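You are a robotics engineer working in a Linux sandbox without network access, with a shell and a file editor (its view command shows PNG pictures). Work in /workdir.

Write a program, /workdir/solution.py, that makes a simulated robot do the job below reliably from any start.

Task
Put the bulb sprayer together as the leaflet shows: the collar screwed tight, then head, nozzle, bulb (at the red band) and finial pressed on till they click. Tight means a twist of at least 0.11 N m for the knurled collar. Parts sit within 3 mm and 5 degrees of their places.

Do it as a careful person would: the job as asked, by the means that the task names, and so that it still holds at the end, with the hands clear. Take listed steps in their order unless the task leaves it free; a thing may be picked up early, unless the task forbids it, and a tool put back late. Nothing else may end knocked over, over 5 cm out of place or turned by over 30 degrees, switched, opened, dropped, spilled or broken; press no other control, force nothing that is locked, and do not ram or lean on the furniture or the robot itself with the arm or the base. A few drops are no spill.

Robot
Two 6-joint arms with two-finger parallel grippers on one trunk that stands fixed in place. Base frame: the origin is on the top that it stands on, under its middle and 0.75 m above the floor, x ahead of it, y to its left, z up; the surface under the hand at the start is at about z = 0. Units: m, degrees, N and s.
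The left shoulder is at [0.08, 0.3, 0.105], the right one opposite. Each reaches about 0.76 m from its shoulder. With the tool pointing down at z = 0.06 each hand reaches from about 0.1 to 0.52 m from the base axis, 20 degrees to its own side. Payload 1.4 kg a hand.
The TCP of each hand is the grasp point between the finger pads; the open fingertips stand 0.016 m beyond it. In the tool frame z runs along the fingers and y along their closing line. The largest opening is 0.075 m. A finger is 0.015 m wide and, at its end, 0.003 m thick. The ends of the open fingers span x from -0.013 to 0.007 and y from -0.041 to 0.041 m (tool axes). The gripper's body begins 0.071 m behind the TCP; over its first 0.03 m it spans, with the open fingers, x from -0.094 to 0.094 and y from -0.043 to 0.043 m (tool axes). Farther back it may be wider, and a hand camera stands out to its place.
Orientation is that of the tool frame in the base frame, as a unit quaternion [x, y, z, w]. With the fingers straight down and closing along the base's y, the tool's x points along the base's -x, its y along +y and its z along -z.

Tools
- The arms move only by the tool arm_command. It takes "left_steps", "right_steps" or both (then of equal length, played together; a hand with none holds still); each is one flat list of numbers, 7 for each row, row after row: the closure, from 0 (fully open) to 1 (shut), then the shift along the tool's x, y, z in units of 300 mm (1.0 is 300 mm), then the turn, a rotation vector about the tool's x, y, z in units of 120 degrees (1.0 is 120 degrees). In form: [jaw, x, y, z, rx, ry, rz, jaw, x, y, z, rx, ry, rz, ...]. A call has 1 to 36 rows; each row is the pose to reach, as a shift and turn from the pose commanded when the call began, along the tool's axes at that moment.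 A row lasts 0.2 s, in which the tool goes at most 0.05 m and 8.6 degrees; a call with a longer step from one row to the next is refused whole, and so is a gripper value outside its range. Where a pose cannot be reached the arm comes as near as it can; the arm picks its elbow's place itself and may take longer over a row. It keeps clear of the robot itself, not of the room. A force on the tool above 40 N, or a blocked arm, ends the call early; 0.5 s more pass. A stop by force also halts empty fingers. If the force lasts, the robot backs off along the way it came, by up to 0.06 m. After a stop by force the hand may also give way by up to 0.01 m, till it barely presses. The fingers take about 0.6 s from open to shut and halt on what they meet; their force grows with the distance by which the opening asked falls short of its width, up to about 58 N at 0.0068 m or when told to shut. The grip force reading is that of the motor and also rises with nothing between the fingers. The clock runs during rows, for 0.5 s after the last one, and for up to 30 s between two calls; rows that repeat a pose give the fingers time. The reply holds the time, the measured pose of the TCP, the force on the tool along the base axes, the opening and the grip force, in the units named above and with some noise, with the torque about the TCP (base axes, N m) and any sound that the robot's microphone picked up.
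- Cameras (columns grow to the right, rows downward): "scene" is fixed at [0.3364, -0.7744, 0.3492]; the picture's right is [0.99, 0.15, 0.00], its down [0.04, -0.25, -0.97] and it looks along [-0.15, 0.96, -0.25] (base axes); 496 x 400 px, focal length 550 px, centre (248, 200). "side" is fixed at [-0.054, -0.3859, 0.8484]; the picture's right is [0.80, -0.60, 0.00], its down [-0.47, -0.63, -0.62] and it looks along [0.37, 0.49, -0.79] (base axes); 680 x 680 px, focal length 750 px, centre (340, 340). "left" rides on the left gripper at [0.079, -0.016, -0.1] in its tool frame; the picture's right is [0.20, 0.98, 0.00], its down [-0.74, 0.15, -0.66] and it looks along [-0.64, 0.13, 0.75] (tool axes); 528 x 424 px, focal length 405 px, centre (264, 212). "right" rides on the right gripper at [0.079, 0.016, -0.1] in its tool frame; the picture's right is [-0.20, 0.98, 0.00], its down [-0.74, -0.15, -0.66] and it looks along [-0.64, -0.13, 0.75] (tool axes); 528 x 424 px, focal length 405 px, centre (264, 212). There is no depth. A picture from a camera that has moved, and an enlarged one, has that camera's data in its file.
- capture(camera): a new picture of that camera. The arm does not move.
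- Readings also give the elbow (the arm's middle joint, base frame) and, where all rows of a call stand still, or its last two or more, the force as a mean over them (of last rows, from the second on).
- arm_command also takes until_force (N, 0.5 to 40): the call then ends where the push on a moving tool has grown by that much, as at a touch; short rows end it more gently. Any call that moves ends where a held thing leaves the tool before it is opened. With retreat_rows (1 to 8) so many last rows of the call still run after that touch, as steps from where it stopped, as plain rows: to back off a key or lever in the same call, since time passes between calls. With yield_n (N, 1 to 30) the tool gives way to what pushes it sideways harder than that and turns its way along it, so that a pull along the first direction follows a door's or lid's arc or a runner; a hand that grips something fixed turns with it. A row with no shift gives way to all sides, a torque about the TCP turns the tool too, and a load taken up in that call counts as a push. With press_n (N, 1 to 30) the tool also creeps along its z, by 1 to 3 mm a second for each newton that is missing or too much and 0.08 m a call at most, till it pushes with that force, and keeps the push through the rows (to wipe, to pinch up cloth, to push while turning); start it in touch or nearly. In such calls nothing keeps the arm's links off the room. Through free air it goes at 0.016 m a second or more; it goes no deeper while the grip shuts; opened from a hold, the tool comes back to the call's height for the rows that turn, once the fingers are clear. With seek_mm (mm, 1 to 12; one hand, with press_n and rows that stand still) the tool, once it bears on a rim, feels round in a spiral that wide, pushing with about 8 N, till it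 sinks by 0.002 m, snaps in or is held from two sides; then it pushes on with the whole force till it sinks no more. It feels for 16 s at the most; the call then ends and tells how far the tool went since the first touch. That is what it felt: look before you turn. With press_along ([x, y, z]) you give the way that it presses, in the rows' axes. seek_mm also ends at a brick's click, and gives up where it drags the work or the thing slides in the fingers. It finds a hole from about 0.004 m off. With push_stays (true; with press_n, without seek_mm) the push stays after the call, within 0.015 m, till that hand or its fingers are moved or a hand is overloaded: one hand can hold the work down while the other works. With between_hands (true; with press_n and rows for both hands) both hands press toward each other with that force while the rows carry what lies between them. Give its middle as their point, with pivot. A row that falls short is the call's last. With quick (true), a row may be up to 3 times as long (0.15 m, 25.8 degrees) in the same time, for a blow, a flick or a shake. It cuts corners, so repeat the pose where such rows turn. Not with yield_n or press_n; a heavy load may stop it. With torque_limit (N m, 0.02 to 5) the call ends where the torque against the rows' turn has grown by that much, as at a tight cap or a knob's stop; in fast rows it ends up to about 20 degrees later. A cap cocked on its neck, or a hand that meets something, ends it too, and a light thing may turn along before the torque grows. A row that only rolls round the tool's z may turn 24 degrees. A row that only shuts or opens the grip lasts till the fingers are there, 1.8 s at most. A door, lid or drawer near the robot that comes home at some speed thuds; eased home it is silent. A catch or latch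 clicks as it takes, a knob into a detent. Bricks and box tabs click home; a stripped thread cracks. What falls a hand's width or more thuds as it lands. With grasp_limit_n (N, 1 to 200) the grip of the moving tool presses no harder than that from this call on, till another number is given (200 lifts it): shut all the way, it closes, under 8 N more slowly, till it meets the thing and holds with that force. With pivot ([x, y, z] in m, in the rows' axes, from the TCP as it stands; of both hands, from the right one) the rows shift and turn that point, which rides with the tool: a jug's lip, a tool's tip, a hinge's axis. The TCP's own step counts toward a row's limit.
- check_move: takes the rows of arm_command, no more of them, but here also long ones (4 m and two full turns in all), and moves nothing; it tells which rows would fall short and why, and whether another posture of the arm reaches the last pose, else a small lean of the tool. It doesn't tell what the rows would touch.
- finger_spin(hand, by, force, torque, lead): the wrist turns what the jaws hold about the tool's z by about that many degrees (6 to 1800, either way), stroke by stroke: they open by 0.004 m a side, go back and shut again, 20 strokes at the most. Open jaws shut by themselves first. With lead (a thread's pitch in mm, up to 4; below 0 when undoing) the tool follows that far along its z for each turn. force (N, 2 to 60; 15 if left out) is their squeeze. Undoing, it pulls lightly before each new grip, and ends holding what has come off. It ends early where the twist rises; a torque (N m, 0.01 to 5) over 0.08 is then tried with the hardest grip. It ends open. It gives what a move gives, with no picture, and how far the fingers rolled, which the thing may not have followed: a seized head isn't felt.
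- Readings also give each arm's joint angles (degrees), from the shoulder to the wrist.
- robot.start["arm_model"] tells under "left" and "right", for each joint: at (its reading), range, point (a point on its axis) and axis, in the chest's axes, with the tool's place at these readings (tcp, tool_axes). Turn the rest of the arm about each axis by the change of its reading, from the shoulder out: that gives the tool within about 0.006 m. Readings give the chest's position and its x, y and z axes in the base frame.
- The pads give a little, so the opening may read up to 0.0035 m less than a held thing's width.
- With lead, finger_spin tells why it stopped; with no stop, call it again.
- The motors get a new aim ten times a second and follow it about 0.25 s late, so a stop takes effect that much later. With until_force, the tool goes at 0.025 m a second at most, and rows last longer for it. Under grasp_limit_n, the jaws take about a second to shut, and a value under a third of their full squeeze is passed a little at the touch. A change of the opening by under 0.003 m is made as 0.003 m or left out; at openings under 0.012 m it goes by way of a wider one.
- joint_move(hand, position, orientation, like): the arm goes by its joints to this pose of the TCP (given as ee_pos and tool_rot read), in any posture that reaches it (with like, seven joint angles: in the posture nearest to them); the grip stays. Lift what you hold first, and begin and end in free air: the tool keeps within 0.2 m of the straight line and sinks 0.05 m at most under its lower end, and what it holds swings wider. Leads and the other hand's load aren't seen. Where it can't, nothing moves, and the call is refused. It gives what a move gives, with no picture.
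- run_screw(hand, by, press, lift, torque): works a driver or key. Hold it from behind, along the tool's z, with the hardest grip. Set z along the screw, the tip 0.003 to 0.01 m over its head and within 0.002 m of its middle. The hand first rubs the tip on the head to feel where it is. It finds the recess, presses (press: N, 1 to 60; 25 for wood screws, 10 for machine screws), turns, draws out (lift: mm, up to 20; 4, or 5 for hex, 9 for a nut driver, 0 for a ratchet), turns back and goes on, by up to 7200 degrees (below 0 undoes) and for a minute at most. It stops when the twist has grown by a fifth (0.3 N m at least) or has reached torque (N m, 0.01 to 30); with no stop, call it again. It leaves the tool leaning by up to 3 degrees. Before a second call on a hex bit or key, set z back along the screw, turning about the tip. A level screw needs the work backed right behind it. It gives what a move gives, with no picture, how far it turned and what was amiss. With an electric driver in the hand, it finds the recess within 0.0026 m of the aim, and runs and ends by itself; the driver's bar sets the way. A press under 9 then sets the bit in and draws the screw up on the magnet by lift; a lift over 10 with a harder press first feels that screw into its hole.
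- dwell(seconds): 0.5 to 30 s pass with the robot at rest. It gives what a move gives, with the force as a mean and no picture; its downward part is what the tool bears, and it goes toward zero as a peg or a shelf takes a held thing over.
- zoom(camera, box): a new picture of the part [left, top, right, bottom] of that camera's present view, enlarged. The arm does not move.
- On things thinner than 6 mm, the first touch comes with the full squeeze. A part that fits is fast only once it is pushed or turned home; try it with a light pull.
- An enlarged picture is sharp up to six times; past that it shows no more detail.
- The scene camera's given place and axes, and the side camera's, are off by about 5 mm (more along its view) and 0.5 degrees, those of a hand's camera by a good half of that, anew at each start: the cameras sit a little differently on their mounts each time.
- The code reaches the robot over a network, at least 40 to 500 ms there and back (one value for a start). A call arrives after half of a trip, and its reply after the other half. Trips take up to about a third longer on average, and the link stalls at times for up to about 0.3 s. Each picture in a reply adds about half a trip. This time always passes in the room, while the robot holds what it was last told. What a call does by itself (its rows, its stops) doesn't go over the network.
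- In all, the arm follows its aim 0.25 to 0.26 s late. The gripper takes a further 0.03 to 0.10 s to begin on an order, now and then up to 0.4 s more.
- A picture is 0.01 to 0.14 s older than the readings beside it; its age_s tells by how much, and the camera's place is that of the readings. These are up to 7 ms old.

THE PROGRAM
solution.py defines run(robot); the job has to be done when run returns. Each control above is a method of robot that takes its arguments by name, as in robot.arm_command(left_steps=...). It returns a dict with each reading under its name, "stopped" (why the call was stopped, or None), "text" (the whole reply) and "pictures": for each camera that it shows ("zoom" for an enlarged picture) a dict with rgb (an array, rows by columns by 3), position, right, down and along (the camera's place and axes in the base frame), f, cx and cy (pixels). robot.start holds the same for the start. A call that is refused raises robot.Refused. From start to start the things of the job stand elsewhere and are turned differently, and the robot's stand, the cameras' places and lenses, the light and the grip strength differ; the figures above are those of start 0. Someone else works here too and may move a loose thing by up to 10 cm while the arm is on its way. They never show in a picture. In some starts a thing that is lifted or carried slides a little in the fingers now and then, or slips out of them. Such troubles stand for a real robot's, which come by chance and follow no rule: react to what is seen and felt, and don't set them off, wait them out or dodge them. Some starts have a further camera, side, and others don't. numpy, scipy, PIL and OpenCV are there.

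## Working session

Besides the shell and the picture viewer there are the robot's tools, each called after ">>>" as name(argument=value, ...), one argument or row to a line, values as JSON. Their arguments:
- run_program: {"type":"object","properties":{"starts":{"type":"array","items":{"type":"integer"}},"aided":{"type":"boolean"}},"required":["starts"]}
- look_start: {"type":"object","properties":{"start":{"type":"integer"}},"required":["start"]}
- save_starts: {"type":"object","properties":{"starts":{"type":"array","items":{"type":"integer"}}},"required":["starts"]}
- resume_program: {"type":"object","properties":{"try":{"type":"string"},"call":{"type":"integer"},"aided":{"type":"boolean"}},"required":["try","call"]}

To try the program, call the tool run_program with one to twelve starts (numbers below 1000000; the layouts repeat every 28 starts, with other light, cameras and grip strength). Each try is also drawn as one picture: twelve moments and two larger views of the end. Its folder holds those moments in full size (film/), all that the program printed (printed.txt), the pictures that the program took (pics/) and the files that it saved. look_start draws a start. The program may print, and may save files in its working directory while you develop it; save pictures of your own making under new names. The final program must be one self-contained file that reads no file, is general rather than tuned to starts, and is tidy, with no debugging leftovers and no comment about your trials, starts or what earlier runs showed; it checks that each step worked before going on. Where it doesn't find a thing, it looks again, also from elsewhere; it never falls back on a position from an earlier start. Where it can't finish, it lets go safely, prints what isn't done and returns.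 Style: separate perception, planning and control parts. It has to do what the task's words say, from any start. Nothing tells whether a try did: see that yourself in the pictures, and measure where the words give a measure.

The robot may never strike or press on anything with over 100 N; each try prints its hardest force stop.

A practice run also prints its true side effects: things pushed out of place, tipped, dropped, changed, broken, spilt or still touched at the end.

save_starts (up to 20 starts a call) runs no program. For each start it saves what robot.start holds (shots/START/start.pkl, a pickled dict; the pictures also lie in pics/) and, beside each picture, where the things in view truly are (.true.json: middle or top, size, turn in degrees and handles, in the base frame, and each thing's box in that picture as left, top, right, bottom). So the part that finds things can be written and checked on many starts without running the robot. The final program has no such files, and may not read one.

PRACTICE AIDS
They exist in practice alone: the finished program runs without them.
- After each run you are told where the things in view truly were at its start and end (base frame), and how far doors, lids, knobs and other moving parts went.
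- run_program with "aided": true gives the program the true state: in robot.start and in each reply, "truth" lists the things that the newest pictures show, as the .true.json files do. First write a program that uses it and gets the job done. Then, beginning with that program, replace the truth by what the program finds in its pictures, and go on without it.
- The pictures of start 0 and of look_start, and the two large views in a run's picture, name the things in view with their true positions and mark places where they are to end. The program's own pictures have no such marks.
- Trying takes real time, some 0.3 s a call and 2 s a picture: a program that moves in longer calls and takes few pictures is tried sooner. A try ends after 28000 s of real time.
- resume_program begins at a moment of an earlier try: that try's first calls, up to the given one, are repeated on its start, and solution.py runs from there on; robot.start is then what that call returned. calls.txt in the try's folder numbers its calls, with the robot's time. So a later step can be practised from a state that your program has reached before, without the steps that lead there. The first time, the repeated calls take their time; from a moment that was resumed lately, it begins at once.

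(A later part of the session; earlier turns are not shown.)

```bash
cd /workdir; wc -l src/*; cat src/h_job.py
```

```text
   190 src/a_head.py
   244 src/b_models.py
   306 src/c_percept.py
   189 src/d_calib.py
   132 src/e_find.py
   571 src/f_plan.py
   196 src/g_control.py
   455 src/h_job.py
  2283 total


# ======================================================================================
# The job
# ======================================================================================

STATION = np.array([0.24, 0.02])
COLLAR_HEIGHT, COLLAR_WIDTH = SEATS["collar"][2, 3] + 17 * MM, GRIPS["collar"][0].width
CORNERS = np.array(list(itertools.product((-1, 1), repeat=3)))
TABLE = np.stack(np.meshgrid(np.arange(0.02, 0.44, 0.03), np.arange(-0.33, 0.4, 0.03), [0.015]), -1).reshape(-1, 3)
TABLE = TABLE[cdist(TABLE[:, :2], [[0, 0], BASE["left"][:2], BASE["right"][:2]]).min(1) > 0.08]
# How near to its seat a part has to be held before it may be let go to drop there; the others are pressed till they click.
DROPS = {"ring": 5 * MM, "tube": 3 * MM, "collar": 7 * MM}
SURE, ATTEMPTS = 0.56, 6


class Job:
    def __init__(self, robot):
        self.calibration, self.scene = Calibration(), Scene()
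        self.rig = Rig(robot, self.calibration, self.scene)
        self.planner = Planner(self.scene, self.calibration, robot.start["pictures"])
        self.doubted, self.widths, self.lookouts = set(), {}, []
        self.station, self.askew, self.turned = None, np.eye(4), 0.0

    # ---- moving about

    def go(self, hand, goal, floor=0.0):
        """Takes a hand to a pose by a clear route, the other hand giving way if it has to."""
        route = self.planner.route(hand, goal, self.rig.gap(hand), floor)
        if route is None and self.scene.holder("flacon") != OTHER[hand] and self.park(OTHER[hand]):
            route = self.planner.route(hand, goal, self.rig.gap(hand), floor)
        if route is None:
            raise Failed(f"no clear route for the {hand} hand")
        self.travel(hand, route)

    def travel(self, hand, route):
        stopped = self.rig.follow(hand, route)
        if stopped:
            raise Failed(f"the {hand} hand stopped on its way: {stopped}")

    def park(self, hand):
        """Takes a hand up and out of the way. Returns whether it moved."""
        goal = self.planner.parking(hand)
        route = self.planner.route(hand, goal, self.rig.gap(hand)) if norm((goal - self.rig.tool(hand))[:3, 3]) > 0.03 else None
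        if route is not None:
            self.travel(hand, route)
        return route is not None

    def open(self, hand, gap=FULL_GAP):
        """Opens a hand, first taking it where there is room for that."""
        if abs(self.rig.gap(hand) - gap) > 3 * MM:
            if self.planner.room(hand).clearance(self.rig.tool(hand), gap)[0] < 3 * MM:
                self.park(hand)
            self.rig.jaws(hand, gap)

    # ---- looking

    def scan(self, hand, points, wanted, count):
        """Pictures of the wanted points from a few places, well above whatever may stand about."""
        for each in (hand, OTHER[hand]):
            self.park(each)
        self.open(hand)
        views = []
        for tool in self.planner.survey(hand, points, wanted, count, 0.11):
            route = self.planner.route(hand, tool, FULL_GAP, 0.1)
            if route is not None:
                self.travel(hand, route)
                views.append(self.rig.look(hand))
        return views

    def survey(self):
        """Looks the whole table over, learns the arms' errors and finds the board and the parts."""
        scene, views = self.scene, []
        for hand in HANDS:
            wanted = ramp(TABLE[:, 1] * SIDE[hand], -0.16, -0.06) * (0.3 + ramp(TABLE[:, 0], 0.08, 0.14))
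            own = self.scan(hand, TABLE, wanted, 8)
            for view in own:
                self.calibration.add(view)
            self.calibration.learn_mount(own)
            views += own
        if not self.calibration.solve():
            raise Failed("the board is not in sight")
        scene.board = self.calibration.board_pose()
        scene.poses.update({name: scene.board @ T for name, T in STOWED.items()})
        self.rig.update()
        for view in views:
            view.pose = self.calibration.camera(view.state)
            view.grippers[0] = self.calibration.tool(view.state), view.state.gap
        self.note("views", views)
        for name in ("flacon", "head", "collar", "finial", "ring"):
            self.locate(name, views)

    def locate(self, name, views=()):
        """Finds a resting part. Till it is sure, it looks closer at the likeliest place, round the last known one, or everywhere."""
        scene, views = self.scene, list(views)
        last = scene.poses.get(name)
        hints = [last] * (last is not None and name != "flacon") + ([scene.seat(name)] if name in SEATS and last is not None else [])
        visited = []
        for _ in range(7):
            finder = Finder(views, scene.board)
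            rating, T = finder.find(name, scene.members(name), scene.solids([name]), hints) if views else (0.0, None)
            self.note("locate", name, rating, T, views)
            fresh = T is not None and not any(norm(T[:2, 3] - place) < 0.02 for place in visited)
            if rating > (SURE if fresh else SURE - 0.1):
                scene.poses[name] = T
                self.doubted.discard(name)
                return
            if fresh and rating > 0.35:
                visited.append(T[:2, 3])
                points, count = apply(T, SHAPES[name].centre) + CORNERS * [0.025, 0.025, 0.005], 3
            elif last is not None and not views:
                points, count = TABLE[np.argsort(norm(TABLE[:, :2] - last[:2, 3]))[:50]], 4
            else:
                points, count = TABLE, 5
            free = [hand for hand in HANDS if hand not in scene.held]
            for hand in free if len(points) == len(TABLE) else [max(free, key=lambda h: SIDE[h] * points[:, 1].mean())]:
                views += self.scan(hand, points, (0.01 + ramp(points[:, 1] * SIDE[hand], -0.16, -0.06)) / (0.3 + finder.shown(points)), count)
        raise Failed(f"the {name} can't be found")

    def around(self, name, room):
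        T = self.scene.poses[name]
        hull = np.vstack([apply(T @ place, shape.hull[::4]) for shape, place in self.scene.members(name)])
        return (hull[:, None] + CORNERS * room).reshape(-1, 3)

    def recheck(self, name, hand):
        """Has a hand's camera confirm where a resting part is."""
        view = self.rig.look(hand, self.around(name, 8 * MM))
        view.slack = FIRM
        T = self.scene.poses[name]
        upright = abs(T[2, 2]) > 0.995
        body = Body(self.scene.members(name), T, information([4 * MM, 4 * MM, 0.6 * MM], [0.3, 0.3, 3] if upright else [2, 2, 10]), 7 * MM)
        fit_bodies([view], [body], self.scene.solids([name]))
        if body.support < 0.3 or body.colour < 0.35:
            raise Lost(name)
        self.scene.poses[name] = body.pose

    def measure(self, hand, name):
        """Looks with both cameras at a held part and at what it goes on. The part may have slid in the jaws."""
        scene, tool = self.scene, self.rig.tool(hand)
        part, base = scene.mating(hand, name)
        points = np.vstack([base.centre + CORNERS * 17 * MM, apply(part.pose, Z * 10 * MM) + CORNERS * 15 * MM])
        own, other = (self.rig.look(h, points) for h in (hand, OTHER[hand]))
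        own.slack, read, other.pose = FIRM, other.pose, self.askew @ other.pose
        part, base = fit_pair([own, other], [part, base], scene.solids([name, "flacon"]), tool @ pose(Z * 9 * MM))
        for thing, body in (("flacon", base), (name, part)):
            if body.support < 0.28 or body.colour < 0.3:
                raise Lost(thing)
        self.askew = other.pose @ inverse(read)
        scene.held[hand] = name, inverse(tool) @ part.pose
        scene.poses.update({name: part.pose, "flacon": base.pose})
        if scene.holder("flacon"):
            scene.held[OTHER[hand]] = "flacon", inverse(self.rig.tool(OTHER[hand])) @ base.pose

    # ---- taking and laying down

    def take(self, name, pick):
        hand, scene, rig = pick.hand, self.scene, self.rig
        self.park(OTHER[hand])
        way = Z if pick.from_above else -(scene.poses[name] @ pick.grasp)[:3, 2]
        before = shifted(scene.skewed(name, pick.skew) @ pick.grasp, way * STANDOFF)
        roomy = self.planner.room(hand).clearance(before, FULL_GAP)[0] > 8 * MM and rig.admits(hand, [before], FULL_GAP)
        self.open(hand, FULL_GAP if roomy else pick.width + 2 * JAW_ROOM)
        self.go(hand, before)
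        self.recheck(name, hand)
        scene.poses[name] = scene.skewed(name, pick.skew)
        tool = scene.poses[name] @ pick.grasp
        rig.closure[hand] = 1 - (pick.width + 2 * JAW_ROOM) / FULL_GAP
        rig.straight(hand, shifted(tool, way * 0.025))
        rig.straight(hand, shifted(tool, way * 5 * MM), until_force=9)
        for higher in (0, 1.3 * MM, 2.6 * MM):
            rig.steer(hand, shifted(tool, way * higher), tool[:3, 3], way, 1.1 * MM, 0.9 * MM, 5)
            rig.jaws(hand, 0)
            spare = rig.gap(hand) - pick.width
            if abs(spare) < 4.5 * MM:
                break
            rig.jaws(hand, max(pick.width, rig.gap(hand)) + 2 * JAW_ROOM)
            if spare < 0 or higher > 2 * MM or name not in STOWED:
                raise Lost(name)
        in_hand = inverse(rig.tool(hand)) @ scene.poses[name]
        across = inverse(pick.grasp)[1, :3]
        in_hand = twisted(in_hand, np.r_[0, 0, 0, np.cross(in_hand[:3, :3] @ across, Y)], apply(in_hand, pick.grasp[:3, 3]))
        scene.held[hand] = name, shifted(in_hand, -Y * apply(in_hand, pick.grasp[:3, 3])[1])
        self.widths[hand] = rig.gap(hand)
        rig.update()

    def release(self, hand):
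        self.rig.jaws(hand, self.rig.gap(hand) + 2 * JAW_ROOM)
        if self.scene.held.pop(hand, [None])[0] == "flacon":
            self.scene.stand_flacon()

    def lay(self, hand, goal):
        name, in_hand = self.scene.held[hand]
        tool = goal @ inverse(in_hand)
        self.go(hand, shifted(tool, Z * 6 * MM))
        self.rig.straight(hand, shifted(tool, -Z * 1.5 * MM), until_force=8)
        self.release(hand)
        self.scene.poses[name] = shifted(goal, (self.scene.poses[name] - goal)[:3, 3] * [1, 1, 0])

    def choose(self, name):
        """The best grasp on a part that the robot's own guard allows."""
        for pick in itertools.islice(self.planner.picks(name), 120):
            self.park(OTHER[pick.hand])
            tool = self.scene.skewed(name, pick.skew) @ pick.grasp
            if self.rig.admits(pick.hand, shifted(np.array([tool] * 3), np.outer([STANDOFF, STANDOFF / 2, -2 * MM], Z)), pick.width + 2 * JAW_ROOM):
                return pick
        raise Failed(f"no way to take the {name}")

    def fetch(self, name):
        """Takes a part so that it can be put on, laying it down anew on the way if need be. Returns the hand."""
        for _ in range(4):
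            pick, axis = self.choose(name), self.scene.poses[name][:3, 2]
            self.take(name, pick)
            if name == "tube" and axis[2] > 0.9:
                self.travel(pick.hand, line_between(self.rig.tool(pick.hand), shifted(self.rig.tool(pick.hand), axis * (TRAVEL[name] + HOVER))))
            if pick.lay is None:
                return pick.hand
            self.lay(pick.hand, pick.lay)
        raise Failed(f"the {name} does not come to lie as needed")

    def place_flacon(self):
        """Stands the flacon where both hands can work on it."""
        scene, planner = self.scene, self.planner
        F = scene.poses["flacon"]
        if self.station is not None and norm(F[:2, 3] - self.station) < 0.04:
            return
        for hand, (name, _) in list(scene.held.items()):
            self.lay(hand, planner.laying(hand))
        spots = planner.free_spots("flacon", STATION, 2, 0.02)
        if norm(spots[0][:2] - F[:2, 3]) > 0.03:
            pick = planner.move("flacon", [(3 * k, pose(spot, F[:3, :3])) for k, spot in enumerate(spots)])
            self.take("flacon", pick)
            self.lay(pick.hand, pick.lay)
        self.station = scene.poses["flacon"][:2, 3].copy()

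    # ---- putting parts on

    def present(self, hand, name):
        """Brings a held part before its seat, with the other hand watching it or holding the sprayer against it."""
        other, planner = OTHER[hand], self.planner
        if name in BRACES:
            seated, pick = planner.bracing(hand, name)
            on_flacon = inverse(self.scene.poses["flacon"]) @ seated
            self.take("flacon", pick)
            seated = self.scene.poses["flacon"] @ on_flacon
        else:
            seated, self.lookouts = planner.watching(hand, name)
        self.go(hand, shifted(seated, self.scene.seat(name)[:3, 2] * (TRAVEL[name] + HOVER)))
        self.askew = np.eye(4)
        if name not in BRACES and not self.watch(other):
            raise Failed(f"the {other} hand has no view of the {name}'s seat")

    def watch(self, hand):
        """Takes a hand to the best lookout that is left and unlike those it has had. Returns whether there was one."""
        self.open(hand)
        while self.lookouts:
            tool = self.lookouts.pop(0)
            route = self.planner.route(hand, tool, FULL_GAP)
            if route is not None:
                self.travel(hand, route)
                self.lookouts, self.askew = [T for T in self.lookouts if norm((T - tool)[:3, 3]) > 0.05], np.eye(4)
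                return True
        return False

    def line_up(self, hand, name, short):
        """Steers a held part, by what both cameras see, till it is in line with its seat and `short` of it."""
        scene = self.scene
        for _ in range(4):
            seat = scene.seat(name)
            self.rig.steer(hand, scene.aimed(hand, name, short), apply(seat, Z * short), seat[:3, 2], 0.5 * MM, 2.5 * MM)
            self.measure(hand, name)
            if norm(scene.short_of_seat(name)[:2]) < 0.7 * MM and scene.slant(name) < 2:
                return

    def slide(self, hand, name, way):
        """Moves a held part toward its seat (or, below 0, away from it), till it has gone that far or meets something."""
        self.rig.straight(hand, shifted(self.rig.tool(hand), -self.scene.seat(name)[:3, 2] * way), step=5 * MM, until_force=8)

    def press_home(self, hand, name, force, clicks):
        """Presses a part on. Returns whether it clicked or, failing that, holds against a light pull."""
        scene, rig = self.scene, self.rig
        if rig.clicks == clicks:
            rig.push(hand, -scene.seat(name)[:3, 2], scene.poses[name][:3, 3], force, scene.holder("flacon"))
        if rig.clicks > clicks:
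            return True
        before = rig.tool(hand)
        self.slide(hand, name, -6 * MM)
        self.measure(hand, name)
        fast = norm(scene.short_of_seat(name)) < 2 * MM and scene.slant(name) < 4
        if fast:
            rig.straight(hand, before, until_force=8)
        return fast

    def put_on(self, hand, name):
        """Guides a part that is before its seat on to it, and lets go."""
        scene, clicks, short = self.scene, self.rig.clicks, TRAVEL[name] + 2.5 * MM
        self.measure(hand, name)
        for force in (30, 33, 36):
            self.line_up(hand, name, short)
            self.note("lined", name)
            self.slide(hand, name, scene.short_of_seat(name)[2] + 0.5 * MM)
            self.measure(hand, name)
            self.note("entered", name)
            off = scene.short_of_seat(name)
            if name in DROPS:
                done = off[2] < DROPS[name] and norm(off[:2]) < 2.5 * MM
            else:
                done = (off[2] < TRAVEL[name] - 2.5 * MM or norm(off[:2]) < 1.2 * MM) and self.press_home(hand, name, force, clicks)
            if done:
                self.release(hand)
                if scene.holder("flacon"):
                    self.release(OTHER[hand])
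                scene.mount(name)
                return
            short = min(scene.short_of_seat(name)[2] + 3 * MM, TRAVEL[name] + 2.5 * MM)
        raise Failed(f"the {name} does not go on")

    def fit(self, name):
        if name in DROPS and not self.scene.holder(name) and norm(self.scene.short_of_seat(name)) < DROPS[name]:
            return self.scene.mount(name)
        self.place_flacon()
        if name in BRACES and not self.scene.holder(name):
            self.face_front()
        hand = self.scene.holder(name) or self.fetch(name)
        self.present(hand, name)
        self.put_on(hand, name)

    # ---- turning

    def grip_collar(self, hand, tools):
        """Grips the collar at the first of some upright poses about its axis. Returns them as the hand now stands."""
        rig, opening = self.rig, COLLAR_WIDTH + 2 * JAW_ROOM
        self.park(OTHER[hand])
        there = norm((tools[0] - rig.tool(hand))[:3, 3]) < 0.012 and rig.tool(hand)[2, 2] < -0.99 and abs(rig.gap(hand) - opening) < 5 * MM
        if not there or "head" in self.scene.fitted:
            self.open(hand)
            self.go(hand, shifted(tools[0], Z * 0.03))
            before = self.scene.poses["flacon"].copy()
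            self.recheck("flacon", hand)
            tools = shifted(tools, (self.scene.poses["flacon"] - before)[:3, 3] * [1, 1, 0])
            rig.closure[hand] = 1 - opening / FULL_GAP
            rig.straight(hand, shifted(tools[0], Z * 4 * MM), until_force=9)
        else:
            self.travel(hand, self.planner.swivel(hand, shifted(tools[0], Z * 4 * MM)))
        rig.steer(hand, tools[0], tools[0, :3, 3], Z, 1 * MM, 2.5 * MM, 3)
        rig.jaws(hand, 0)
        if abs(rig.gap(hand) - COLLAR_WIDTH) > 4.5 * MM:
            self.release(hand)
            raise Lost("flacon")
        return shifted(tools, (rig.tool(hand) - tools[0])[:3, 3] * [0.5, 0.5, 1])

    def tighten(self, name):
        """Screws the collar down stroke by stroke, bearing on it so that the mat holds the flacon.
        It is tight when, near the thread's end, the torque stops the hand twice."""
        rig, planner, stops = self.rig, self.planner, 0
        yaws = np.arange(360, -360, -7.5)
        hand = max(HANDS, key=lambda h: len(planner.stroke(h, COLLAR_HEIGHT, COLLAR_WIDTH, yaws))
                   - 50 * norm((rig.tool(h) - self.scene.poses["flacon"])[:3, 3]))
        for _ in range(9):
            tools = self.grip_collar(hand, planner.stroke(hand, COLLAR_HEIGHT, COLLAR_WIDTH, yaws)[:34])
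            roll = rig.states[hand].q[5]
            try:
                stopped = rig.screw(hand, tools[:8] if stops else tools, 24, 0.2)
            finally:
                self.turned += abs(rig.states[hand].q[5] - roll)
                self.release(hand)
            stops += stopped and self.turned > 500
            self.note("turned", self.turned, stops)
            if stops >= 2 or stops and self.turned > 1000:
                return
        raise Failed(f"the {name} does not come tight")

    def face_front(self):
        """Turns the sprayer by its collar till the head's red end faces the robot."""
        for _ in range(4):
            F = self.scene.poses["flacon"]
            wanted, yaw = turn_to_front(F), FRONT - turn_to_front(F)
            if abs(wanted) < FRONT_TOLERANCE:
                return
            options = []
            for hand, across in itertools.product(HANDS, (0, 180)):
                tools = self.planner.stroke(hand, COLLAR_HEIGHT, COLLAR_WIDTH, yaw + across + np.linspace(0, wanted, 2 + int(abs(wanted) / 8)))
                if len(tools) > 1 and abs(tools[0, :3, 0] @ F[:3, 0]) > 0.9999:
                    options.append((len(tools), hand, tools))
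            if not options:
                raise Failed("no hand can turn the sprayer")
            _, hand, tools = max(options, key=lambda option: option[0])
            tools = self.grip_collar(hand, tools)
            self.scene.held[hand] = "flacon", inverse(self.rig.tool(hand)) @ pose(self.scene.poses["flacon"][:3, 3], F[:3, :3])
            self.widths[hand] = self.rig.gap(hand)
            self.travel(hand, tools)
            self.release(hand)

    # ---- mishaps

    def regroup(self, keep):
        """Brings the hands and what is known back into order after a mishap. A part that is held well may be kept."""
        scene, rig = self.scene, self.rig
        for hand in sorted(scene.held, key=lambda h: scene.held[h][0] == "flacon"):
            name = scene.held[hand][0]
            rig.stay(hand, 2)
            if abs(rig.gap(hand) - self.widths[hand]) > 2.5 * MM:
                self.doubted.add(name)
            if rig.gap(hand) < 2 * MM or name == "flacon" and scene.poses[name][2, 3] < BOARD_TOP + 5 * MM:
                self.release(hand)
            elif name != "flacon" and norm(scene.short_of_seat(name)[:2]) < 6 * MM and scene.short_of_seat(name)[2] < TRAVEL[name] + 4 * MM:
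                self.slide(hand, name, scene.short_of_seat(name)[2] - TRAVEL[name] - HOVER)
        for hand, (name, _) in list(scene.held.items()):
            if not keep or name in self.doubted or name == "flacon":
                self.lay(hand, self.planner.laying(hand))
        for name in sorted(self.doubted & set(scene.poses), key=lambda name: name != "flacon"):
            self.locate(name)

    def persist(self, step, *arguments):
        """Does a step, and tries it anew after each mishap."""
        for attempt in range(ATTEMPTS):
            try:
                if attempt:
                    self.regroup(keep=attempt % 2)
                return step(*arguments)
            except Failed as failure:
                print(f"Mishap: {failure}.")
                self.note("mishap", failure)
                if isinstance(failure, Lost):
                    self.doubted.add(failure.name)
        raise Failed("it failed too often")

    def withdraw(self):
        """Lays down what is still held and takes both hands clear."""
        self.doubted.clear()
        for step in [functools.partial(self.regroup, False)] * 2 + [functools.partial(self.park, hand) for hand in HANDS * 2]:
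            try:
                step()
            except Failed as failure:
                print(f"Mishap while withdrawing: {failure}.")

    def note(self, *a):
        pass


STEPS = [("finding the parts", Job.survey), ("the ring", Job.fit, "ring"), ("the dip tube", Job.fit, "tube"), ("the collar", Job.fit, "collar"),
         ("tightening the collar", Job.tighten, "collar"), ("the head", Job.fit, "head"), ("the nozzle", Job.fit, "nozzle"),
         ("the bulb", Job.fit, "bulb"), ("the finial", Job.fit, "finial")]


def run(robot):
    job = Job(robot)
    for done, (_, step, *arguments) in enumerate(STEPS):
        try:
            job.persist(step, job, *arguments)
        except Failed:
            print("Not done: " + ", ".join(title for title, *_ in STEPS[done:]) + ".")
            break
    else:
        print("The sprayer is together.")
    job.withdraw()
```

```bash
cd /workdir; cat src/f_plan.py
```

```text
# ======================================================================================
# Planning
# ======================================================================================

class Scene:
    """Where things are believed to be. The flacon carries the parts that are on it."""

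    def __init__(self):
        self.board = None
        self.poses = {}
        self.fitted = []
        self.held = {}
        self.hands = {}

    def members(self, name):
        return [(SHAPES[name], np.eye(4))] + [(SHAPES[part], SEATS[part]) for part in self.fitted if name == "flacon"]

    def solids(self, skip=()):
        return [(shape, T @ place) for name, T in self.poses.items() if name not in skip for shape, place in self.members(name)]

    def load(self, hand):
        """The solids that a hand carries, in its tool frame."""
        name, T = self.held.get(hand, (None, None))
        return [(shape, T @ place) for shape, place in self.members(name)] if name else []

    def holder(self, name):
        return next((hand for hand, (held, _) in self.held.items() if held == name), None)

    def seat(self, name):
        return self.poses["flacon"] @ SEATS[name]

    def short_of_seat(self, name):
        return apply(inverse(self.seat(name)), self.poses[name][:3, 3])

    def slant(self, name):
        return angle_between(self.poses[name][:3, 2], self.seat(name)[:3, 2])

    def skewed(self, name, degrees):
        """A part's pose after a turn on the table about the place where it is gripped."""
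        T = self.poses[name]
        return twisted(T, np.r_[0, 0, 0, Z * np.radians(degrees)], apply(T, Z * GRIPS[name][0].height))

    def aimed(self, hand, name, short):
        """The tool pose that has a held part in line with its seat and `short` of it."""
        T, seat = self.poses[name], self.seat(name)
        return pose(apply(seat, Z * short), turn_between(T[:3, 2], seat[:3, 2]) @ T[:3, :3]) @ inverse(self.held[hand][1])

    def stand_flacon(self, front=None):
        F = self.poses["flacon"]
        self.poses["flacon"] = pose([*F[:2, 3], BOARD_TOP], axes(Z, F[:3, 0] if front is None else front))

    def mount(self, name):
        """Counts a part to the sprayer. The head gives it its front."""
        T = self.poses.pop(name)
        self.fitted.append(name)
        self.stand_flacon(T[:3, 0] if name == "head" else None)

    def put(self, hand, tool, gap):
        self.hands[hand] = tool, gap
        if hand in self.held:
            name, in_hand = self.held[hand]
            self.poses[name] = tool @ in_hand

    def mating(self, hand, name):
        """A held part and the flacon as bodies to fit, about the place where they meet."""
        mouth = apply(self.seat(name), Z * (0 if name == "tube" else TRAVEL[name]))
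        in_jaws = information([2.5 * MM, 0.6 * MM, 2.5 * MM], [0.8, 4, 0.8], self.hands[hand][0][:3, :3])
        F = self.poses["flacon"]
        F = F if self.holder("flacon") else pose(F[:3, 3], axes(Z, F[:3, 0]))
        return [Body(self.members(name), self.poses[name], in_jaws, 4 * MM, mouth, 0.09 if name == "tube" else 0.045),
                Body(self.members("flacon"), F, information([3 * MM, 3 * MM, 1.5 * MM], [0.5, 0.5, 3]), 5 * MM, mouth, 0.026)]

    def block(self, eye, hand, tool):
        """Tells a hand's camera what of the robot may stand in its way."""
        eye.grippers = [(tool, self.hands[hand][1]), self.hands[OTHER[hand]]]
        eye.balls = np.vstack([covering_balls(hand, tool)[ARM_BALLS[hand][0] < 4], covering_balls(OTHER[hand], self.hands[OTHER[hand]][0]), MAST])
        return eye


def covering_balls(hand, tool):
    return balls(ball_centres(hand, chain(hand, np.nan_to_num(solve_joints(hand, tool)))), ARM_BALLS[hand][2])


class Room:
    """What one arm has to keep clear of. `other` is the other hand's pose and gap, if it counts."""

    NEAR, LEEWAY = 0.035, 7 * MM
    EASEL_FOOT, EASEL_LEAN = 0.012, 26.0
    UNSEEN_BOARD = pose([0.25, 0, BOARD_TOP])

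    def __init__(self, scene, hand, other=None, skip=(), floor=0.0):
        self.hand, self.floor = hand, floor
        self.board = self.UNSEEN_BOARD if scene.board is None else scene.board
        carried = [scene.held[hand][0]] if hand in scene.held else []
        groups = [balls(apply(T, shape.skin[:, :3])) for shape, T in scene.solids([*skip, *carried])]
        groups += [balls(apply(self.board, points)) for points in FIXTURES] + [MAST]
        self.groups = [(self._bound(group), group, 0) for group in groups]
        if other is not None:
            arm = covering_balls(OTHER[hand], other[0]) + np.outer(ARM_MARGINS, [0, 0, 0, 1])
            gripper = balls(apply(other[0], gripper_points(round(other[1], 3), 6 * MM)), 1 * MM)
            self.groups += [(self._bound(group), group, ARM_MARGINS) for group in (arm, gripper)]

    @staticmethod
    def _bound(group):
        middle = group[:, :3].mean(0)
        return balls([middle], (norm(group[:, :3] - middle) + group[:, 3]).max())

    def ground(self, points):
        """Distance of points from the table, the board and the leaflet's easel behind it."""
        local = (points - self.board[:3, 3]) @ self.board[:3, :3]
        lean = np.radians(self.EASEL_LEAN)
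        easel = (BOARD_HALF[0] + self.EASEL_FOOT - local[..., 0]) * np.cos(lean) + points[..., 2] * np.sin(lean)
        return np.minimum(np.minimum(points[..., 2] - self.floor, easel), box_distance(local, [*-BOARD_HALF, -1], [*BOARD_HALF, 0]))

    def clearance(self, tools, gap, load=()):
        """For each tool pose, how near the arm and its load come to anything."""
        tools = np.reshape(tools, (-1, 4, 4))
        links, _, radii = ARM_BALLS[self.hand]
        centres = ball_centres(self.hand, chain(self.hand, np.nan_to_num(solve_joints(self.hand, tools))))
        outline = np.vstack([gripper_points(round(gap, 3), 0.04)] + [apply(T, shape.hull) for shape, T in load])
        least = np.minimum(self.ground(outline @ tools[:, :3, :3].transpose(0, 2, 1) + tools[:, None, :3, 3]).min(1),
                           (self.ground(centres) + self.floor - radii)[:, links > 0].min(1))

        def from_hand(rows, points):
            local = (points - tools[rows, None, :3, 3]) @ tools[rows, :3, :3]
            return np.min([gripper_distance(local, gap)] + [shape.distance((local - T[:3, 3]) @ T[:3, :3]) for shape, T in load], axis=0)

        def from_arm(rows, things, extra):
            apart = cdist(centres[rows].reshape(-1, 3), things[:, :3]).reshape(-1, len(radii), len(things))
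            return (np.minimum((apart - (radii + extra)[:, None])[:, links > 0].min(1), from_hand(rows, things[:, :3])) - things[:, 3]).min(1)

        every, own = np.arange(len(tools)), links < 3
        from_self = np.minimum(from_hand(every, centres[:, own]), norm(centres[:, own] - centres[:, -1:]) - radii[-1]) - radii[own]
        least = np.minimum(least, from_self.min(1) + self.LEEWAY)
        for bound, things, extra in self.groups:
            rows = every[from_arm(every, bound, extra) < np.minimum(least, self.NEAR)]
            if len(rows):
                least[rows] = np.minimum(least[rows], from_arm(rows, things, extra))
        return np.minimum(least, self.NEAR)


@dataclass
class Grip:
    """A place to pinch a part: its height along the part's axis, the width there and the angles (about the
    axis) at which the jaws may close. `leans` are the least, best and most angles between the tool and the
    axis with which the part can be put on; above 0 the camera is on the side of the part's top."""
    height: float
    width: float
    leans: tuple = ()
    spins: tuple = tuple(range(0, 360, 15))


GRIPS = {"flacon": [Grip(72 * MM, 19.4 * MM), Grip(76 * MM, 27.4 * MM)],
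         "ring": [Grip(6 * MM, 33 * MM, (-30, 0, 30))],
         "tube": [Grip(12 * MM, 9.2 * MM, (-40, 0, 40))],
         "collar": [Grip(9 * MM, 27.4 * MM, (0, 0, 0))],
         "head": [Grip(CROSS_HEIGHT, 2 * CROSS_HALF, (-80, 55, 80), (90, 270)),
                  *[Grip(7 * MM, 18 * MM, (), (spin, spin + 180)) for spin in range(0, 180, 15)]],
         "nozzle": [Grip(22 * MM, 13 * MM, (-115, -90, -65)), Grip(24.5 * MM, 13 * MM, (-115, -90, -65))],
         "bulb": [Grip(21 * MM, 12.4 * MM, (65, 90, 115))],
         "finial": [Grip(13.2 * MM, 17 * MM, (-80, 55, 80))]}
# Where the other hand holds the sprayer against a sideways push: in line with it, on the head's far side.
BRACES = {"nozzle": (SEATS["bulb"], Grip(3.5 * MM, 15 * MM)), "bulb": (SEATS["nozzle"], Grip(17 * MM, 13 * MM))}
PAD_DEPTHS = np.array([4, 8, 10, 11.5, 13.2]) * MM
JAW_ROOM, STANDOFF, HOVER = 6 * MM, 0.04, 8 * MM
FRONT, FRONT_TOLERANCE, REGRASP_COST = 195.0, 20.0, 3.0


def turn_to_front(T):
    """The turn that brings a head's red end round to face the robot, where both hands can work on it."""
    return (FRONT - np.degrees(np.arctan2(T[..., 1, 0], T[..., 0, 0])) + 180) % 360 - 180


class Grasps:
    """All the ways to hold a thing, as tool poses in its frame. Ways of one kind differ only by a turn about its axis."""

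    def __init__(self, grips, members):
        skin = np.vstack([apply(T, shape.hull) for shape, T in members])
        self.tools, self.kind, self.width, self.cost, self.final = [], [], [], [], []
        for k, (grip, lean, depth) in enumerate(itertools.product(grips, np.arange(-175, 181, 5), PAD_DEPTHS)):
            R = turn(Z, grip.spins) @ turn(Y, lean) @ DOWN
            tools = pose(Z * grip.height - R[:, :, 2] * depth, R)
            tools = tools[gripper_distance((skin - tools[:, None, :3, 3]) @ R, grip.width + 1.5 * MM).min(1) > 0]
            final = bool(grip.leans) and grip.leans[0] <= lean <= grip.leans[2]
            off_best = min(abs(lean - grip.leans[1]), abs(lean + grip.leans[1]) + 15) if final else 0
            for values, value in ((self.kind, k), (self.width, grip.width), (self.final, final),
                                  (self.cost, off_best / 25 + (depth / PAD_DEPTHS[-1]) ** 2 + 0.3 * (grip is not grips[0]))):
                values += [value] * len(tools)
            self.tools += list(tools)
        self.tools, self.kind, self.width, self.cost, self.final = map(np.array, (self.tools, self.kind, self.width, self.cost, self.final))

    def by_kind(self, costs):
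        """For each way, the least cost among the ways of its kind."""
        least = np.full(self.kind.max() + 1, np.inf)
        np.minimum.at(least, self.kind, costs)
        return least[self.kind]


@dataclass
class Pick:
    """A hand, its pose in the part's frame and the width between its jaws; where to lay the part, if it can't go on
    from that grasp; and by how much the jaws will turn the part on the table as they close."""
    hand: str
    grasp: np.ndarray
    width: float
    lay: np.ndarray = None
    from_above: bool = True
    skew: float = 0.0


class Planner:
    """Chooses grasps, viewpoints and routes. It works with true poses and moves nothing."""

    def __init__(self, scene, calibration, lenses):
        self.scene, self.calibration, self.lenses = scene, calibration, lenses
        self.random = np.random.default_rng(1)
        self._grasps = {}

    def margin(self, hand, tools):
        return joint_margin(self.calibration.rough_joints(hand, tools))

    def room(self, hand, **options):
        return Room(self.scene, hand, self.scene.hands[OTHER[hand]], **options)

    def _alone(self, hand, **options):
        """An arm's room when the other one is parked."""
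        return Room(self.scene, hand, (self.parking(OTHER[hand]), FULL_GAP), **options)

    # ---- routes

    def _within_reach(self, hand, tools):
        """The poses, bent where need be to keep off the joints' stops."""
        read = self.calibration.rough_joints(hand, tools)
        return forward(hand, np.nan_to_num(solve_joints(hand, tools) - read + np.clip(read, JOINT_LOW + 3, JOINT_HIGH - 3)))

    @staticmethod
    def _sweep(hand, a, b):
        """Joint angles from a (left out) to b, a row's length apart."""
        rough = forward(hand, np.linspace(a, b, 9))
        steps = norm(np.diff(rough[:, :3, 3], axis=0)), Rotation.from_matrix(inverse(rough[:-1, :3, :3]) @ rough[1:, :3, :3]).magnitude()
        return np.linspace(a, b, int(8 * max(steps[0].max() / 0.025, np.degrees(steps[1].max()) / 7)) + 2)[1:]

    def _search(self, hand, starts, goals, free_part):
        """Grows a tree of joint angles from each end till the two meet. Returns the corners of the way, or None."""
        trees = [[[q] for q in starts], [[q] for q in goals]]

        def grow(tree, target):
            way = min(tree, key=lambda way: norm((way[-1] - target) * [1, 1, 0.8, 0.5, 0.4, 0.25]))
            line = self._sweep(hand, way[-1], target)
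            count = free_part(line)
            if count:
                tree.append(way + [line[count - 1]])
            return count == len(line)

        for k in range(160):
            tree, other = trees[k % 2], trees[1 - k % 2]
            target = tree[self.random.integers(len(tree))][-1] + self.random.normal(size=6) * [25, 20, 20, 30, 30, 40]
            grow(tree, np.clip(target, np.maximum(JOINT_LOW, [-100, -60, 30, -90, 0, -120]) + 8, JOINT_HIGH - 8))
            if grow(other, tree[-1][-1]):
                corners = trees[0][-1] + trees[1][-1][-2::-1]
                short = [0]
                while short[-1] < len(corners) - 1:
                    lines = ((j, self._sweep(hand, corners[short[-1]], corners[j])) for j in range(len(corners) - 1, short[-1] + 1, -1))
                    short.append(next((j for j, line in lines if free_part(line) == len(line)), short[-1] + 1))
                return [corners[j] for j in short]
        return None

    def route(self, hand, goal, gap, floor=0.0, margin=0.012):
        """Tool poses that lead clear of everything from where a hand is to a goal; None if there is no such way."""
        room, load, start = self.room(hand, floor=floor), self.scene.load(hand), self.scene.hands[hand][0]
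        ends = room.clearance([start, goal], gap, load)
        if ends[1] < min(0, ends[0]) or self.margin(hand, goal) < 0:
            return None

        def exits(T, clear):
            found, back = [T[None]], -T[:3, 2]
            for shift in (0.03 * Z, 0.06 * Z, 0.11 * Z, 0.035 * back, 0.07 * back, -0.05 * X):
                line = line_between(T, shifted(T, shift), 0.015)
                if np.isfinite(solve_joints(hand, line)).all():
                    line = self._within_reach(hand, line)
                    if room.clearance(line, gap, load).min() > min(clear, 3 * MM) - 0.5 * MM:
                        found.append(np.vstack([T[None], line]))
            return [(solve_joints(hand, line[-1]), line) for line in found]

        def free_part(joints):
            tools = forward(hand, joints)
            wanted = [c - 0.5 * MM + 0.3 * norm(tools[:, :3, 3] - T[:3, 3]) for c, T in zip(ends, (start, goal))]
            return np.argmin(np.r_[room.clearance(tools, gap, load) > np.minimum(np.minimum(*wanted), margin), False])
< truncated lines 291-347 >
...le chosen:
            ordered.append(chosen.pop(np.argmin([np.abs(solve_joints(hand, T) - solve_joints(hand, ordered[-1])).max() for T in chosen])))
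        return ordered[1:]

    def viewpoints(self, hand, point, rate, others, count):
        """Tool poses, clear of the poses that the other hand will take, from which a hand's camera has a
        point in its picture. They are the best by `rate` (of the view's direction) and by nearness."""
        tools = self._lookouts(hand, np.tile(point, (6000, 1)), (0.15, 0.36), (10, 55))
        tools = tools[solve_joints(hand, tools)[:, 0] < 68]
        rays = point - (tools @ self.calibration.mount[hand])[:, :3, 3]
        swing = np.abs(solve_joints(hand, tools) - solve_joints(hand, self.scene.hands[hand][0])).max(1)
        tools = tools[np.argsort(-rate(unit(rays)) * (1 - 0.6 * norm(rays) - swing / 1500))]
        rooms, found = [Room(self.scene, hand, other) for other in others], []
        for first in range(0, len(tools), 150):
            some = tools[first:first + 150]
            for room in rooms:
                some = some[room.clearance(some, FULL_GAP) > 0.022] if len(some) else some
            found += list(some)
            if len(found) >= count:
                break
        return found[:count]

    def watching(self, hand, name):
        """A seating for a held part, and poses from which the other hand's camera best helps to line it up."""
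        seat, gap, options, tried = self.scene.seat(name), self.scene.hands[hand][1] + 2 * JAW_ROOM, [], []
        for seated, cost in zip(*self.seatings(hand, name)):
            if len(options) == 3 or options and cost > min(option[0] for option in options):
                break
            if any(angle_between(seated[:3, 1], T[:3, 1]) < 35 for T in tried):
                continue
            tried.append(seated)
            near, hover = (shifted(seated, seat[:3, 2] * (TRAVEL[name] + way)) for way in (2 * MM, HOVER))
            ahead = self.imagining(hand, near)
            bodies, own = ahead.scene.mating(hand, name), ahead.eye(hand, near, slack=FIRM)
            ray = unit(bodies[0].centre - own.pose[:3, 3])
            tools = self.viewpoints(OTHER[hand], bodies[0].centre, lambda rays: ramp(norm(np.cross(rays, ray)), -0.1, 0.6),
                                    [(hover, gap), (seated, gap)], 40)
            doubts = np.array([doubt([own, ahead.eye(OTHER[hand], tool, berth=3 * MM)], bodies, seat[:3, 2]) for tool in tools])
            if tools:
                options.append((cost + doubts.min() / (0.1 * MM), seated, [tools[k] for k in np.argsort(doubts)[:12]]))
        if not options:
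            raise Failed(f"the {OTHER[hand]} hand has no view of the {name}'s seat")
        return min(options, key=lambda option: option[0])[1:]

    def imagining(self, hand, tool):
        """A planner for the scene with a hand, and what it holds, at another pose."""
        other, scene = copy.copy(self), copy.copy(self.scene)
        other.scene, scene.hands, scene.poses = scene, dict(scene.hands), dict(scene.poses)
        scene.put(hand, tool, scene.hands[hand][1])
        return other

    # ---- grasps

    def grasps(self, name):
        key = name, len(self.scene.members(name))
        if key not in self._grasps:
            self._grasps[key] = Grasps(GRIPS[name], self.scene.members(name))
        return self._grasps[key]

    def costs(self, room, tools, widths, way, use=True, shut=True):
        """What it costs a hand to come to each tool pose from `way` off it, or to leave it so; infinite where it can't."""
        costs = np.full(len(tools), np.inf)
        rows = np.flatnonzero(np.broadcast_to(use, len(tools)))
        stops = np.array([shifted(tools, way * share)[rows] for share in (0, 0.5, 1)])
        margins = self.margin(room.hand, stops.reshape(-1, 4, 4)).reshape(3, -1).min(0) if len(rows) else np.zeros(0)
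        for width in np.unique(widths):
            pick = (margins > 3) & (np.broadcast_to(widths, len(tools))[rows] == width)
            clear = np.full(len(rows), room.NEAR)
            for stop, least in zip(stops, (0, 1 * MM, 3 * MM)):
                if pick.any():
                    clear[pick] = np.minimum(clear[pick], room.clearance(stop[pick], width + 2 * JAW_ROOM) - least)
                    pick &= clear > 0
            if shut and pick.any():
                pick[pick] = room.clearance(stops[0][pick], width) > 0.2 * MM
            costs[rows[pick]] = 2 * ramp(clear[pick], 2.5 * MM, 0) + ramp(clear[pick], 15 * MM, 0) + 2 * ramp(margins[pick], 15, 3) ** 2
        return costs

    def _at_rest(self, hand, name, T, use=True):
        """Cost of each way to take a resting part, or to lay it down so."""
        grasps = self.grasps(name)
        tools = T @ grasps.tools
        level, steep = np.abs(tools[:, 2, 1]), -tools[:, 2, 2]
        in_stand = name == "tube" and T[2, 2] > 0.9
        way = T[:3, 2] * (TRAVEL[name] + HOVER) if in_stand else Z * STANDOFF
        use = use & (level < max(0.3, 0.14 + level[steep > 0.6].min(initial=1))) & (steep > 0.55)
        return self.costs(self._alone(hand, skip=[name]), tools, grasps.width, way, use) + 4 * level + 1 - steep

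    def _on_seat(self, hand, name):
        """Cost of putting a part on with each way to hold it."""
        grasps, seat = self.grasps(name), self.scene.seat(name)
        room, way = Room(self.scene, hand, skip=[name]), seat[:3, 2] * (TRAVEL[name] + HOVER)
        yaws = range(0, 180, 15) if name == "head" else [0]
        return grasps.by_kind(np.min([self.costs(room, seat @ pose(0 * Z, turn(Z, yaw)) @ grasps.tools, grasps.width, way, grasps.final) for yaw in yaws], axis=0))

    def seatings(self, hand, name):
        """The tool poses in which a hand can have the part that it holds on its seat, and their costs."""
        seat, in_hand = self.scene.seat(name), self.scene.held[hand][1]
        tools = seat @ pose(0 * Z, turn(Z, np.arange(0, 360, 10 if name in BRACES else 5))) @ inverse(in_hand)
        costs = self.costs(Room(self.scene, hand), tools, self.scene.hands[hand][1], seat[:3, 2] * (TRAVEL[name] + HOVER))
        costs += np.nan_to_num(np.abs(solve_joints(hand, tools)[:, 5])) / 200
        if name == "head":
            costs += 0.8 * (turn_to_front(tools @ in_hand) ** 2 > FRONT_TOLERANCE ** 2)
        if np.isinf(costs.min()):
            raise Failed(f"the {name} can't be put on as it is held")
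        order = np.argsort(costs)[:np.isfinite(costs).sum()]
        return tools[order], costs[order]

    def bracing(self, hand, name):
        """A seating for a part that goes in from the side, and a grasp for the other hand that takes the push and sees the seat."""
        other, (frame, grip), scene = OTHER[hand], BRACES[name], self.scene
        if ("brace", name) not in self._grasps:
            self._grasps["brace", name] = Grasps([grip], [(shape, inverse(frame) @ T) for shape, T in scene.members("flacon")[-2:]])
        grasps, way = self._grasps["brace", name], scene.seat(name)[:3, 2]
        tools = scene.poses["flacon"] @ frame @ grasps.tools
        alone = self.costs(Room(scene, other, skip=[name]), tools, grasps.width, -tools[:, :3, 2] * STANDOFF, tools[:, 2, 2] < -0.2, False) + grasps.cost
        rows, gap, pairs = np.argsort(alone)[:min(np.isfinite(alone).sum(), 500)], scene.hands[hand][1] + 2 * JAW_ROOM, []
        for seated, cost in zip(*self.seatings(hand, name)):
            clear = np.min([Room(Scene(), other, (shifted(seated, way * short), gap)).clearance(tools[rows], grip.width)
                            for short in (-3 * MM, TRAVEL[name] + HOVER)], axis=0) if len(rows) else np.zeros(0)
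            total = cost + alone[rows] + 4 * ramp(clear, 15 * MM, 0) + 2 * (np.abs(tools[rows, :3, 2] @ way)) ** 2
            pairs += [(total[k], seated, rows[k]) for k in np.argsort(total)[:30:4] if clear[k] > 3 * MM]
        best = (np.inf, None, None)
        for total, seated, k in sorted(pairs, key=lambda pair: pair[0])[:30]:
            ahead = self.imagining(hand, shifted(seated, way * (TRAVEL[name] + 2 * MM)))
            ahead.scene.put(other, tools[k], grip.width)
            eyes = [ahead.eye(hand, ahead.scene.hands[hand][0], slack=FIRM), ahead.eye(other, tools[k])]
            best = min(best, (total + doubt(eyes, ahead.scene.mating(hand, name), way) / (0.1 * MM), seated, k), key=lambda option: option[0])
        if best[1] is None:
            raise Failed(f"no way to hold the sprayer against the {name}")
        return best[1], Pick(other, frame @ grasps.tools[best[2]], grip.width, from_above=False)

    def stroke(self, hand, height, width, yaws):
        """The longest run of upright tool poses about the flacon's axis, through some of these yaws, that a hand can follow."""
        T = self.scene.poses["flacon"]
        tools = pose(apply(T, Z * height), turn(Z, yaws) @ DOWN)
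        fine = (self.margin(hand, tools) > 6) & (Room(self.scene, hand, skip=["flacon"]).clearance(tools, width + 2 * JAW_ROOM) > 5 * MM)
        fine[1:] &= np.abs(np.diff(solve_joints(hand, tools)[:, 5])) < 30
        runs = [list(run) for good, run in itertools.groupby(range(len(tools)), lambda k: fine[k]) if good]
        return tools[max(runs, key=len, default=[])]

    def swivel(self, hand, goal):
        """Poses that turn an upright hand on the spot to a goal, the way round that its wrist can go."""
        start = self.scene.hands[hand][0]
        swing = solve_joints(hand, goal) - solve_joints(hand, start)
        yaw = SIDE[hand] * (swing[5] - swing[0])
        steps = np.linspace(yaw, 0, 2 + int(abs(yaw) / 7.5))
        return pose(goal[:3, 3], turn(Z, -steps) @ goal[:3, :3])

    def free_spots(self, name, wish, count, needed):
        """Places on the mat for a part, near a wished-for one and clear of other things by about `needed`."""
        grid = np.stack(np.meshgrid(np.arange(-0.08, 0.041, 0.01), np.arange(-0.22, 0.221, 0.01), [0]), -1).reshape(-1, 3)
        spots = apply(self.scene.board, grid)
        things = np.vstack([apply(T, shape.hull) for shape, T in self.scene.solids([name])] + [apply(self.scene.board, p) for p in FIXTURES])
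        free = (cdist(spots[:, :2], things[:, :2]) - 0.3 * things[:, 2]).min(1) - SHAPES[name].radius * 0.7
        cost, found = norm(spots[:, :2] - wish[:2]) + 2 * np.maximum(needed - free, 0) + (free < 0), []
        for _ in range(count):
            found.append(spots[np.argmin(cost)])
            cost += norm(spots - found[-1]) < 0.06
        return found

    def move(self, name, goals, hands=HANDS):
        """The best grasp with which one hand can shift a part to one of the goals."""
        grasps, best = self.grasps(name), (np.inf, None)
        for hand in hands:
            takes = self._at_rest(hand, name, self.scene.poses[name]) + grasps.cost
            for extra, goal in goals:
                costs = takes + extra + self._at_rest(hand, name, goal, np.isfinite(takes))
                k = np.argmin(costs)
                if costs[k] < best[0]:
                    best = costs[k], Pick(hand, grasps.tools[k], grasps.width[k], goal)
        if best[1] is None:
            raise Failed(f"no way to move the {name}")
        return best[1]

    def laying(self, hand):
        """A pose on the mat in which a hand can lay down what it holds."""
        name, in_hand = self.scene.held[hand]
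        tilt, spins = REST_TILTS[name][0], (0, 180) if name == "head" else range(0, 360, 20)
        spots = self.free_spots(name, np.array([0.24, 0.1 * SIDE[hand]]), 2, 0.03)
        ways = [(tilt, yaw, spin) for yaw in (range(0, 360, 20) if tilt else [0]) for spin in spins]
        ways += [(other, yaw, spin) for other in REST_TILTS[name][1:2] for yaw in range(0, 360, 40) for spin in spins]
        poses = np.array([resting(name, spot, *way) for spot in spots for way in ways])
        tools = poses @ inverse(in_hand)
        costs = self.costs(self._alone(hand, floor=-2 * MM), tools, self.scene.hands[hand][1], Z * STANDOFF, tools[:, 2, 2] < -0.1)
        if np.isinf(costs.min()):
            raise Failed(f"no place to lay the {name} down")
        return poses[np.argmin(costs + 4 * np.abs(tools[:, 2, 1]) + tools[:, 2, 2] + np.array([way[0] != tilt for way in ways] * len(spots)))]

    def picks(self, name):
        """Grasps with which to take a part, the best first and each unlike those before it. A grasp either puts the part on too,
        or is the first of a few that lay it down anew. Where there is no room to take it square on, it is taken askew."""
        grasps, rests = self.grasps(name), []
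        ahead = {hand: self._on_seat(hand, name) + grasps.cost for hand in HANDS}
        lays, regrasps = dict.fromkeys(HANDS, np.full(len(grasps.kind), -1)), 0
        for skew in (0, 20, -20, 35, -35, 50, -50):
            takes = {hand: self._at_rest(hand, name, self.scene.skewed(name, skew)) for hand in HANDS}
            while min(costs.min() for costs in takes.values()) < np.inf:
                hand = min(HANDS, key=lambda h: (takes[h] + ahead[h]).min())
                k = np.argmin(takes[hand] + ahead[hand])
                cost = takes[hand][k] + ahead[hand][k]
                if regrasps < 3 and cost > REGRASP_COST * (regrasps + 2):
                    rests, regrasps = rests or self._rests(name), regrasps + 1
                    onward = np.array([min((costs[h] + ahead[h]).min() for h in HANDS) for _, costs in rests]) + REGRASP_COST
                    for h in HANDS:
                        table = np.array([grasps.by_kind(costs[h]) for _, costs in rests]) + onward[:, None] + grasps.cost
                        lays[h], ahead[h] = np.where(table.min(0) < ahead[h], table.argmin(0), lays[h]), np.minimum(table.min(0), ahead[h])
                    continue
                if cost == np.inf:
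                    break
                pick = Pick(hand, grasps.tools[k], grasps.width[k], skew=skew)
                if lays[hand][k] >= 0:
                    rest, costs = rests[lays[hand][k]]
                    laid = np.argmin(np.where(grasps.kind == grasps.kind[k], costs[hand], np.inf))
                    pick.lay = rest @ grasps.tools[laid] @ inverse(pick.grasp)
                yield pick
                takes[hand][norm(grasps.tools[:, :3, :3].reshape(-1, 9) - pick.grasp[:3, :3].ravel()) < 0.15] = np.inf

    def _rests(self, name):
        """Poses in which a part could be laid on the mat, each with the cost of the ways to hold it there."""
        spots = [spot for side in (1, -1) for spot in self.free_spots(name, np.array([0.24, 0.1 * side]), 1, 0.03)]
        tilt = REST_TILTS[name][0]
        poses = [resting(name, spot, tilt, yaw) for spot in spots for yaw in (range(0, 360, 30) if tilt else [0])]
        if name in ("ring", "collar"):
            poses += [resting(name, spot, 90, yaw) for spot in spots for yaw in range(0, 360, 45)]
        return [(T, {hand: self._at_rest(hand, name, T) for hand in HANDS}) for T in poses]
```

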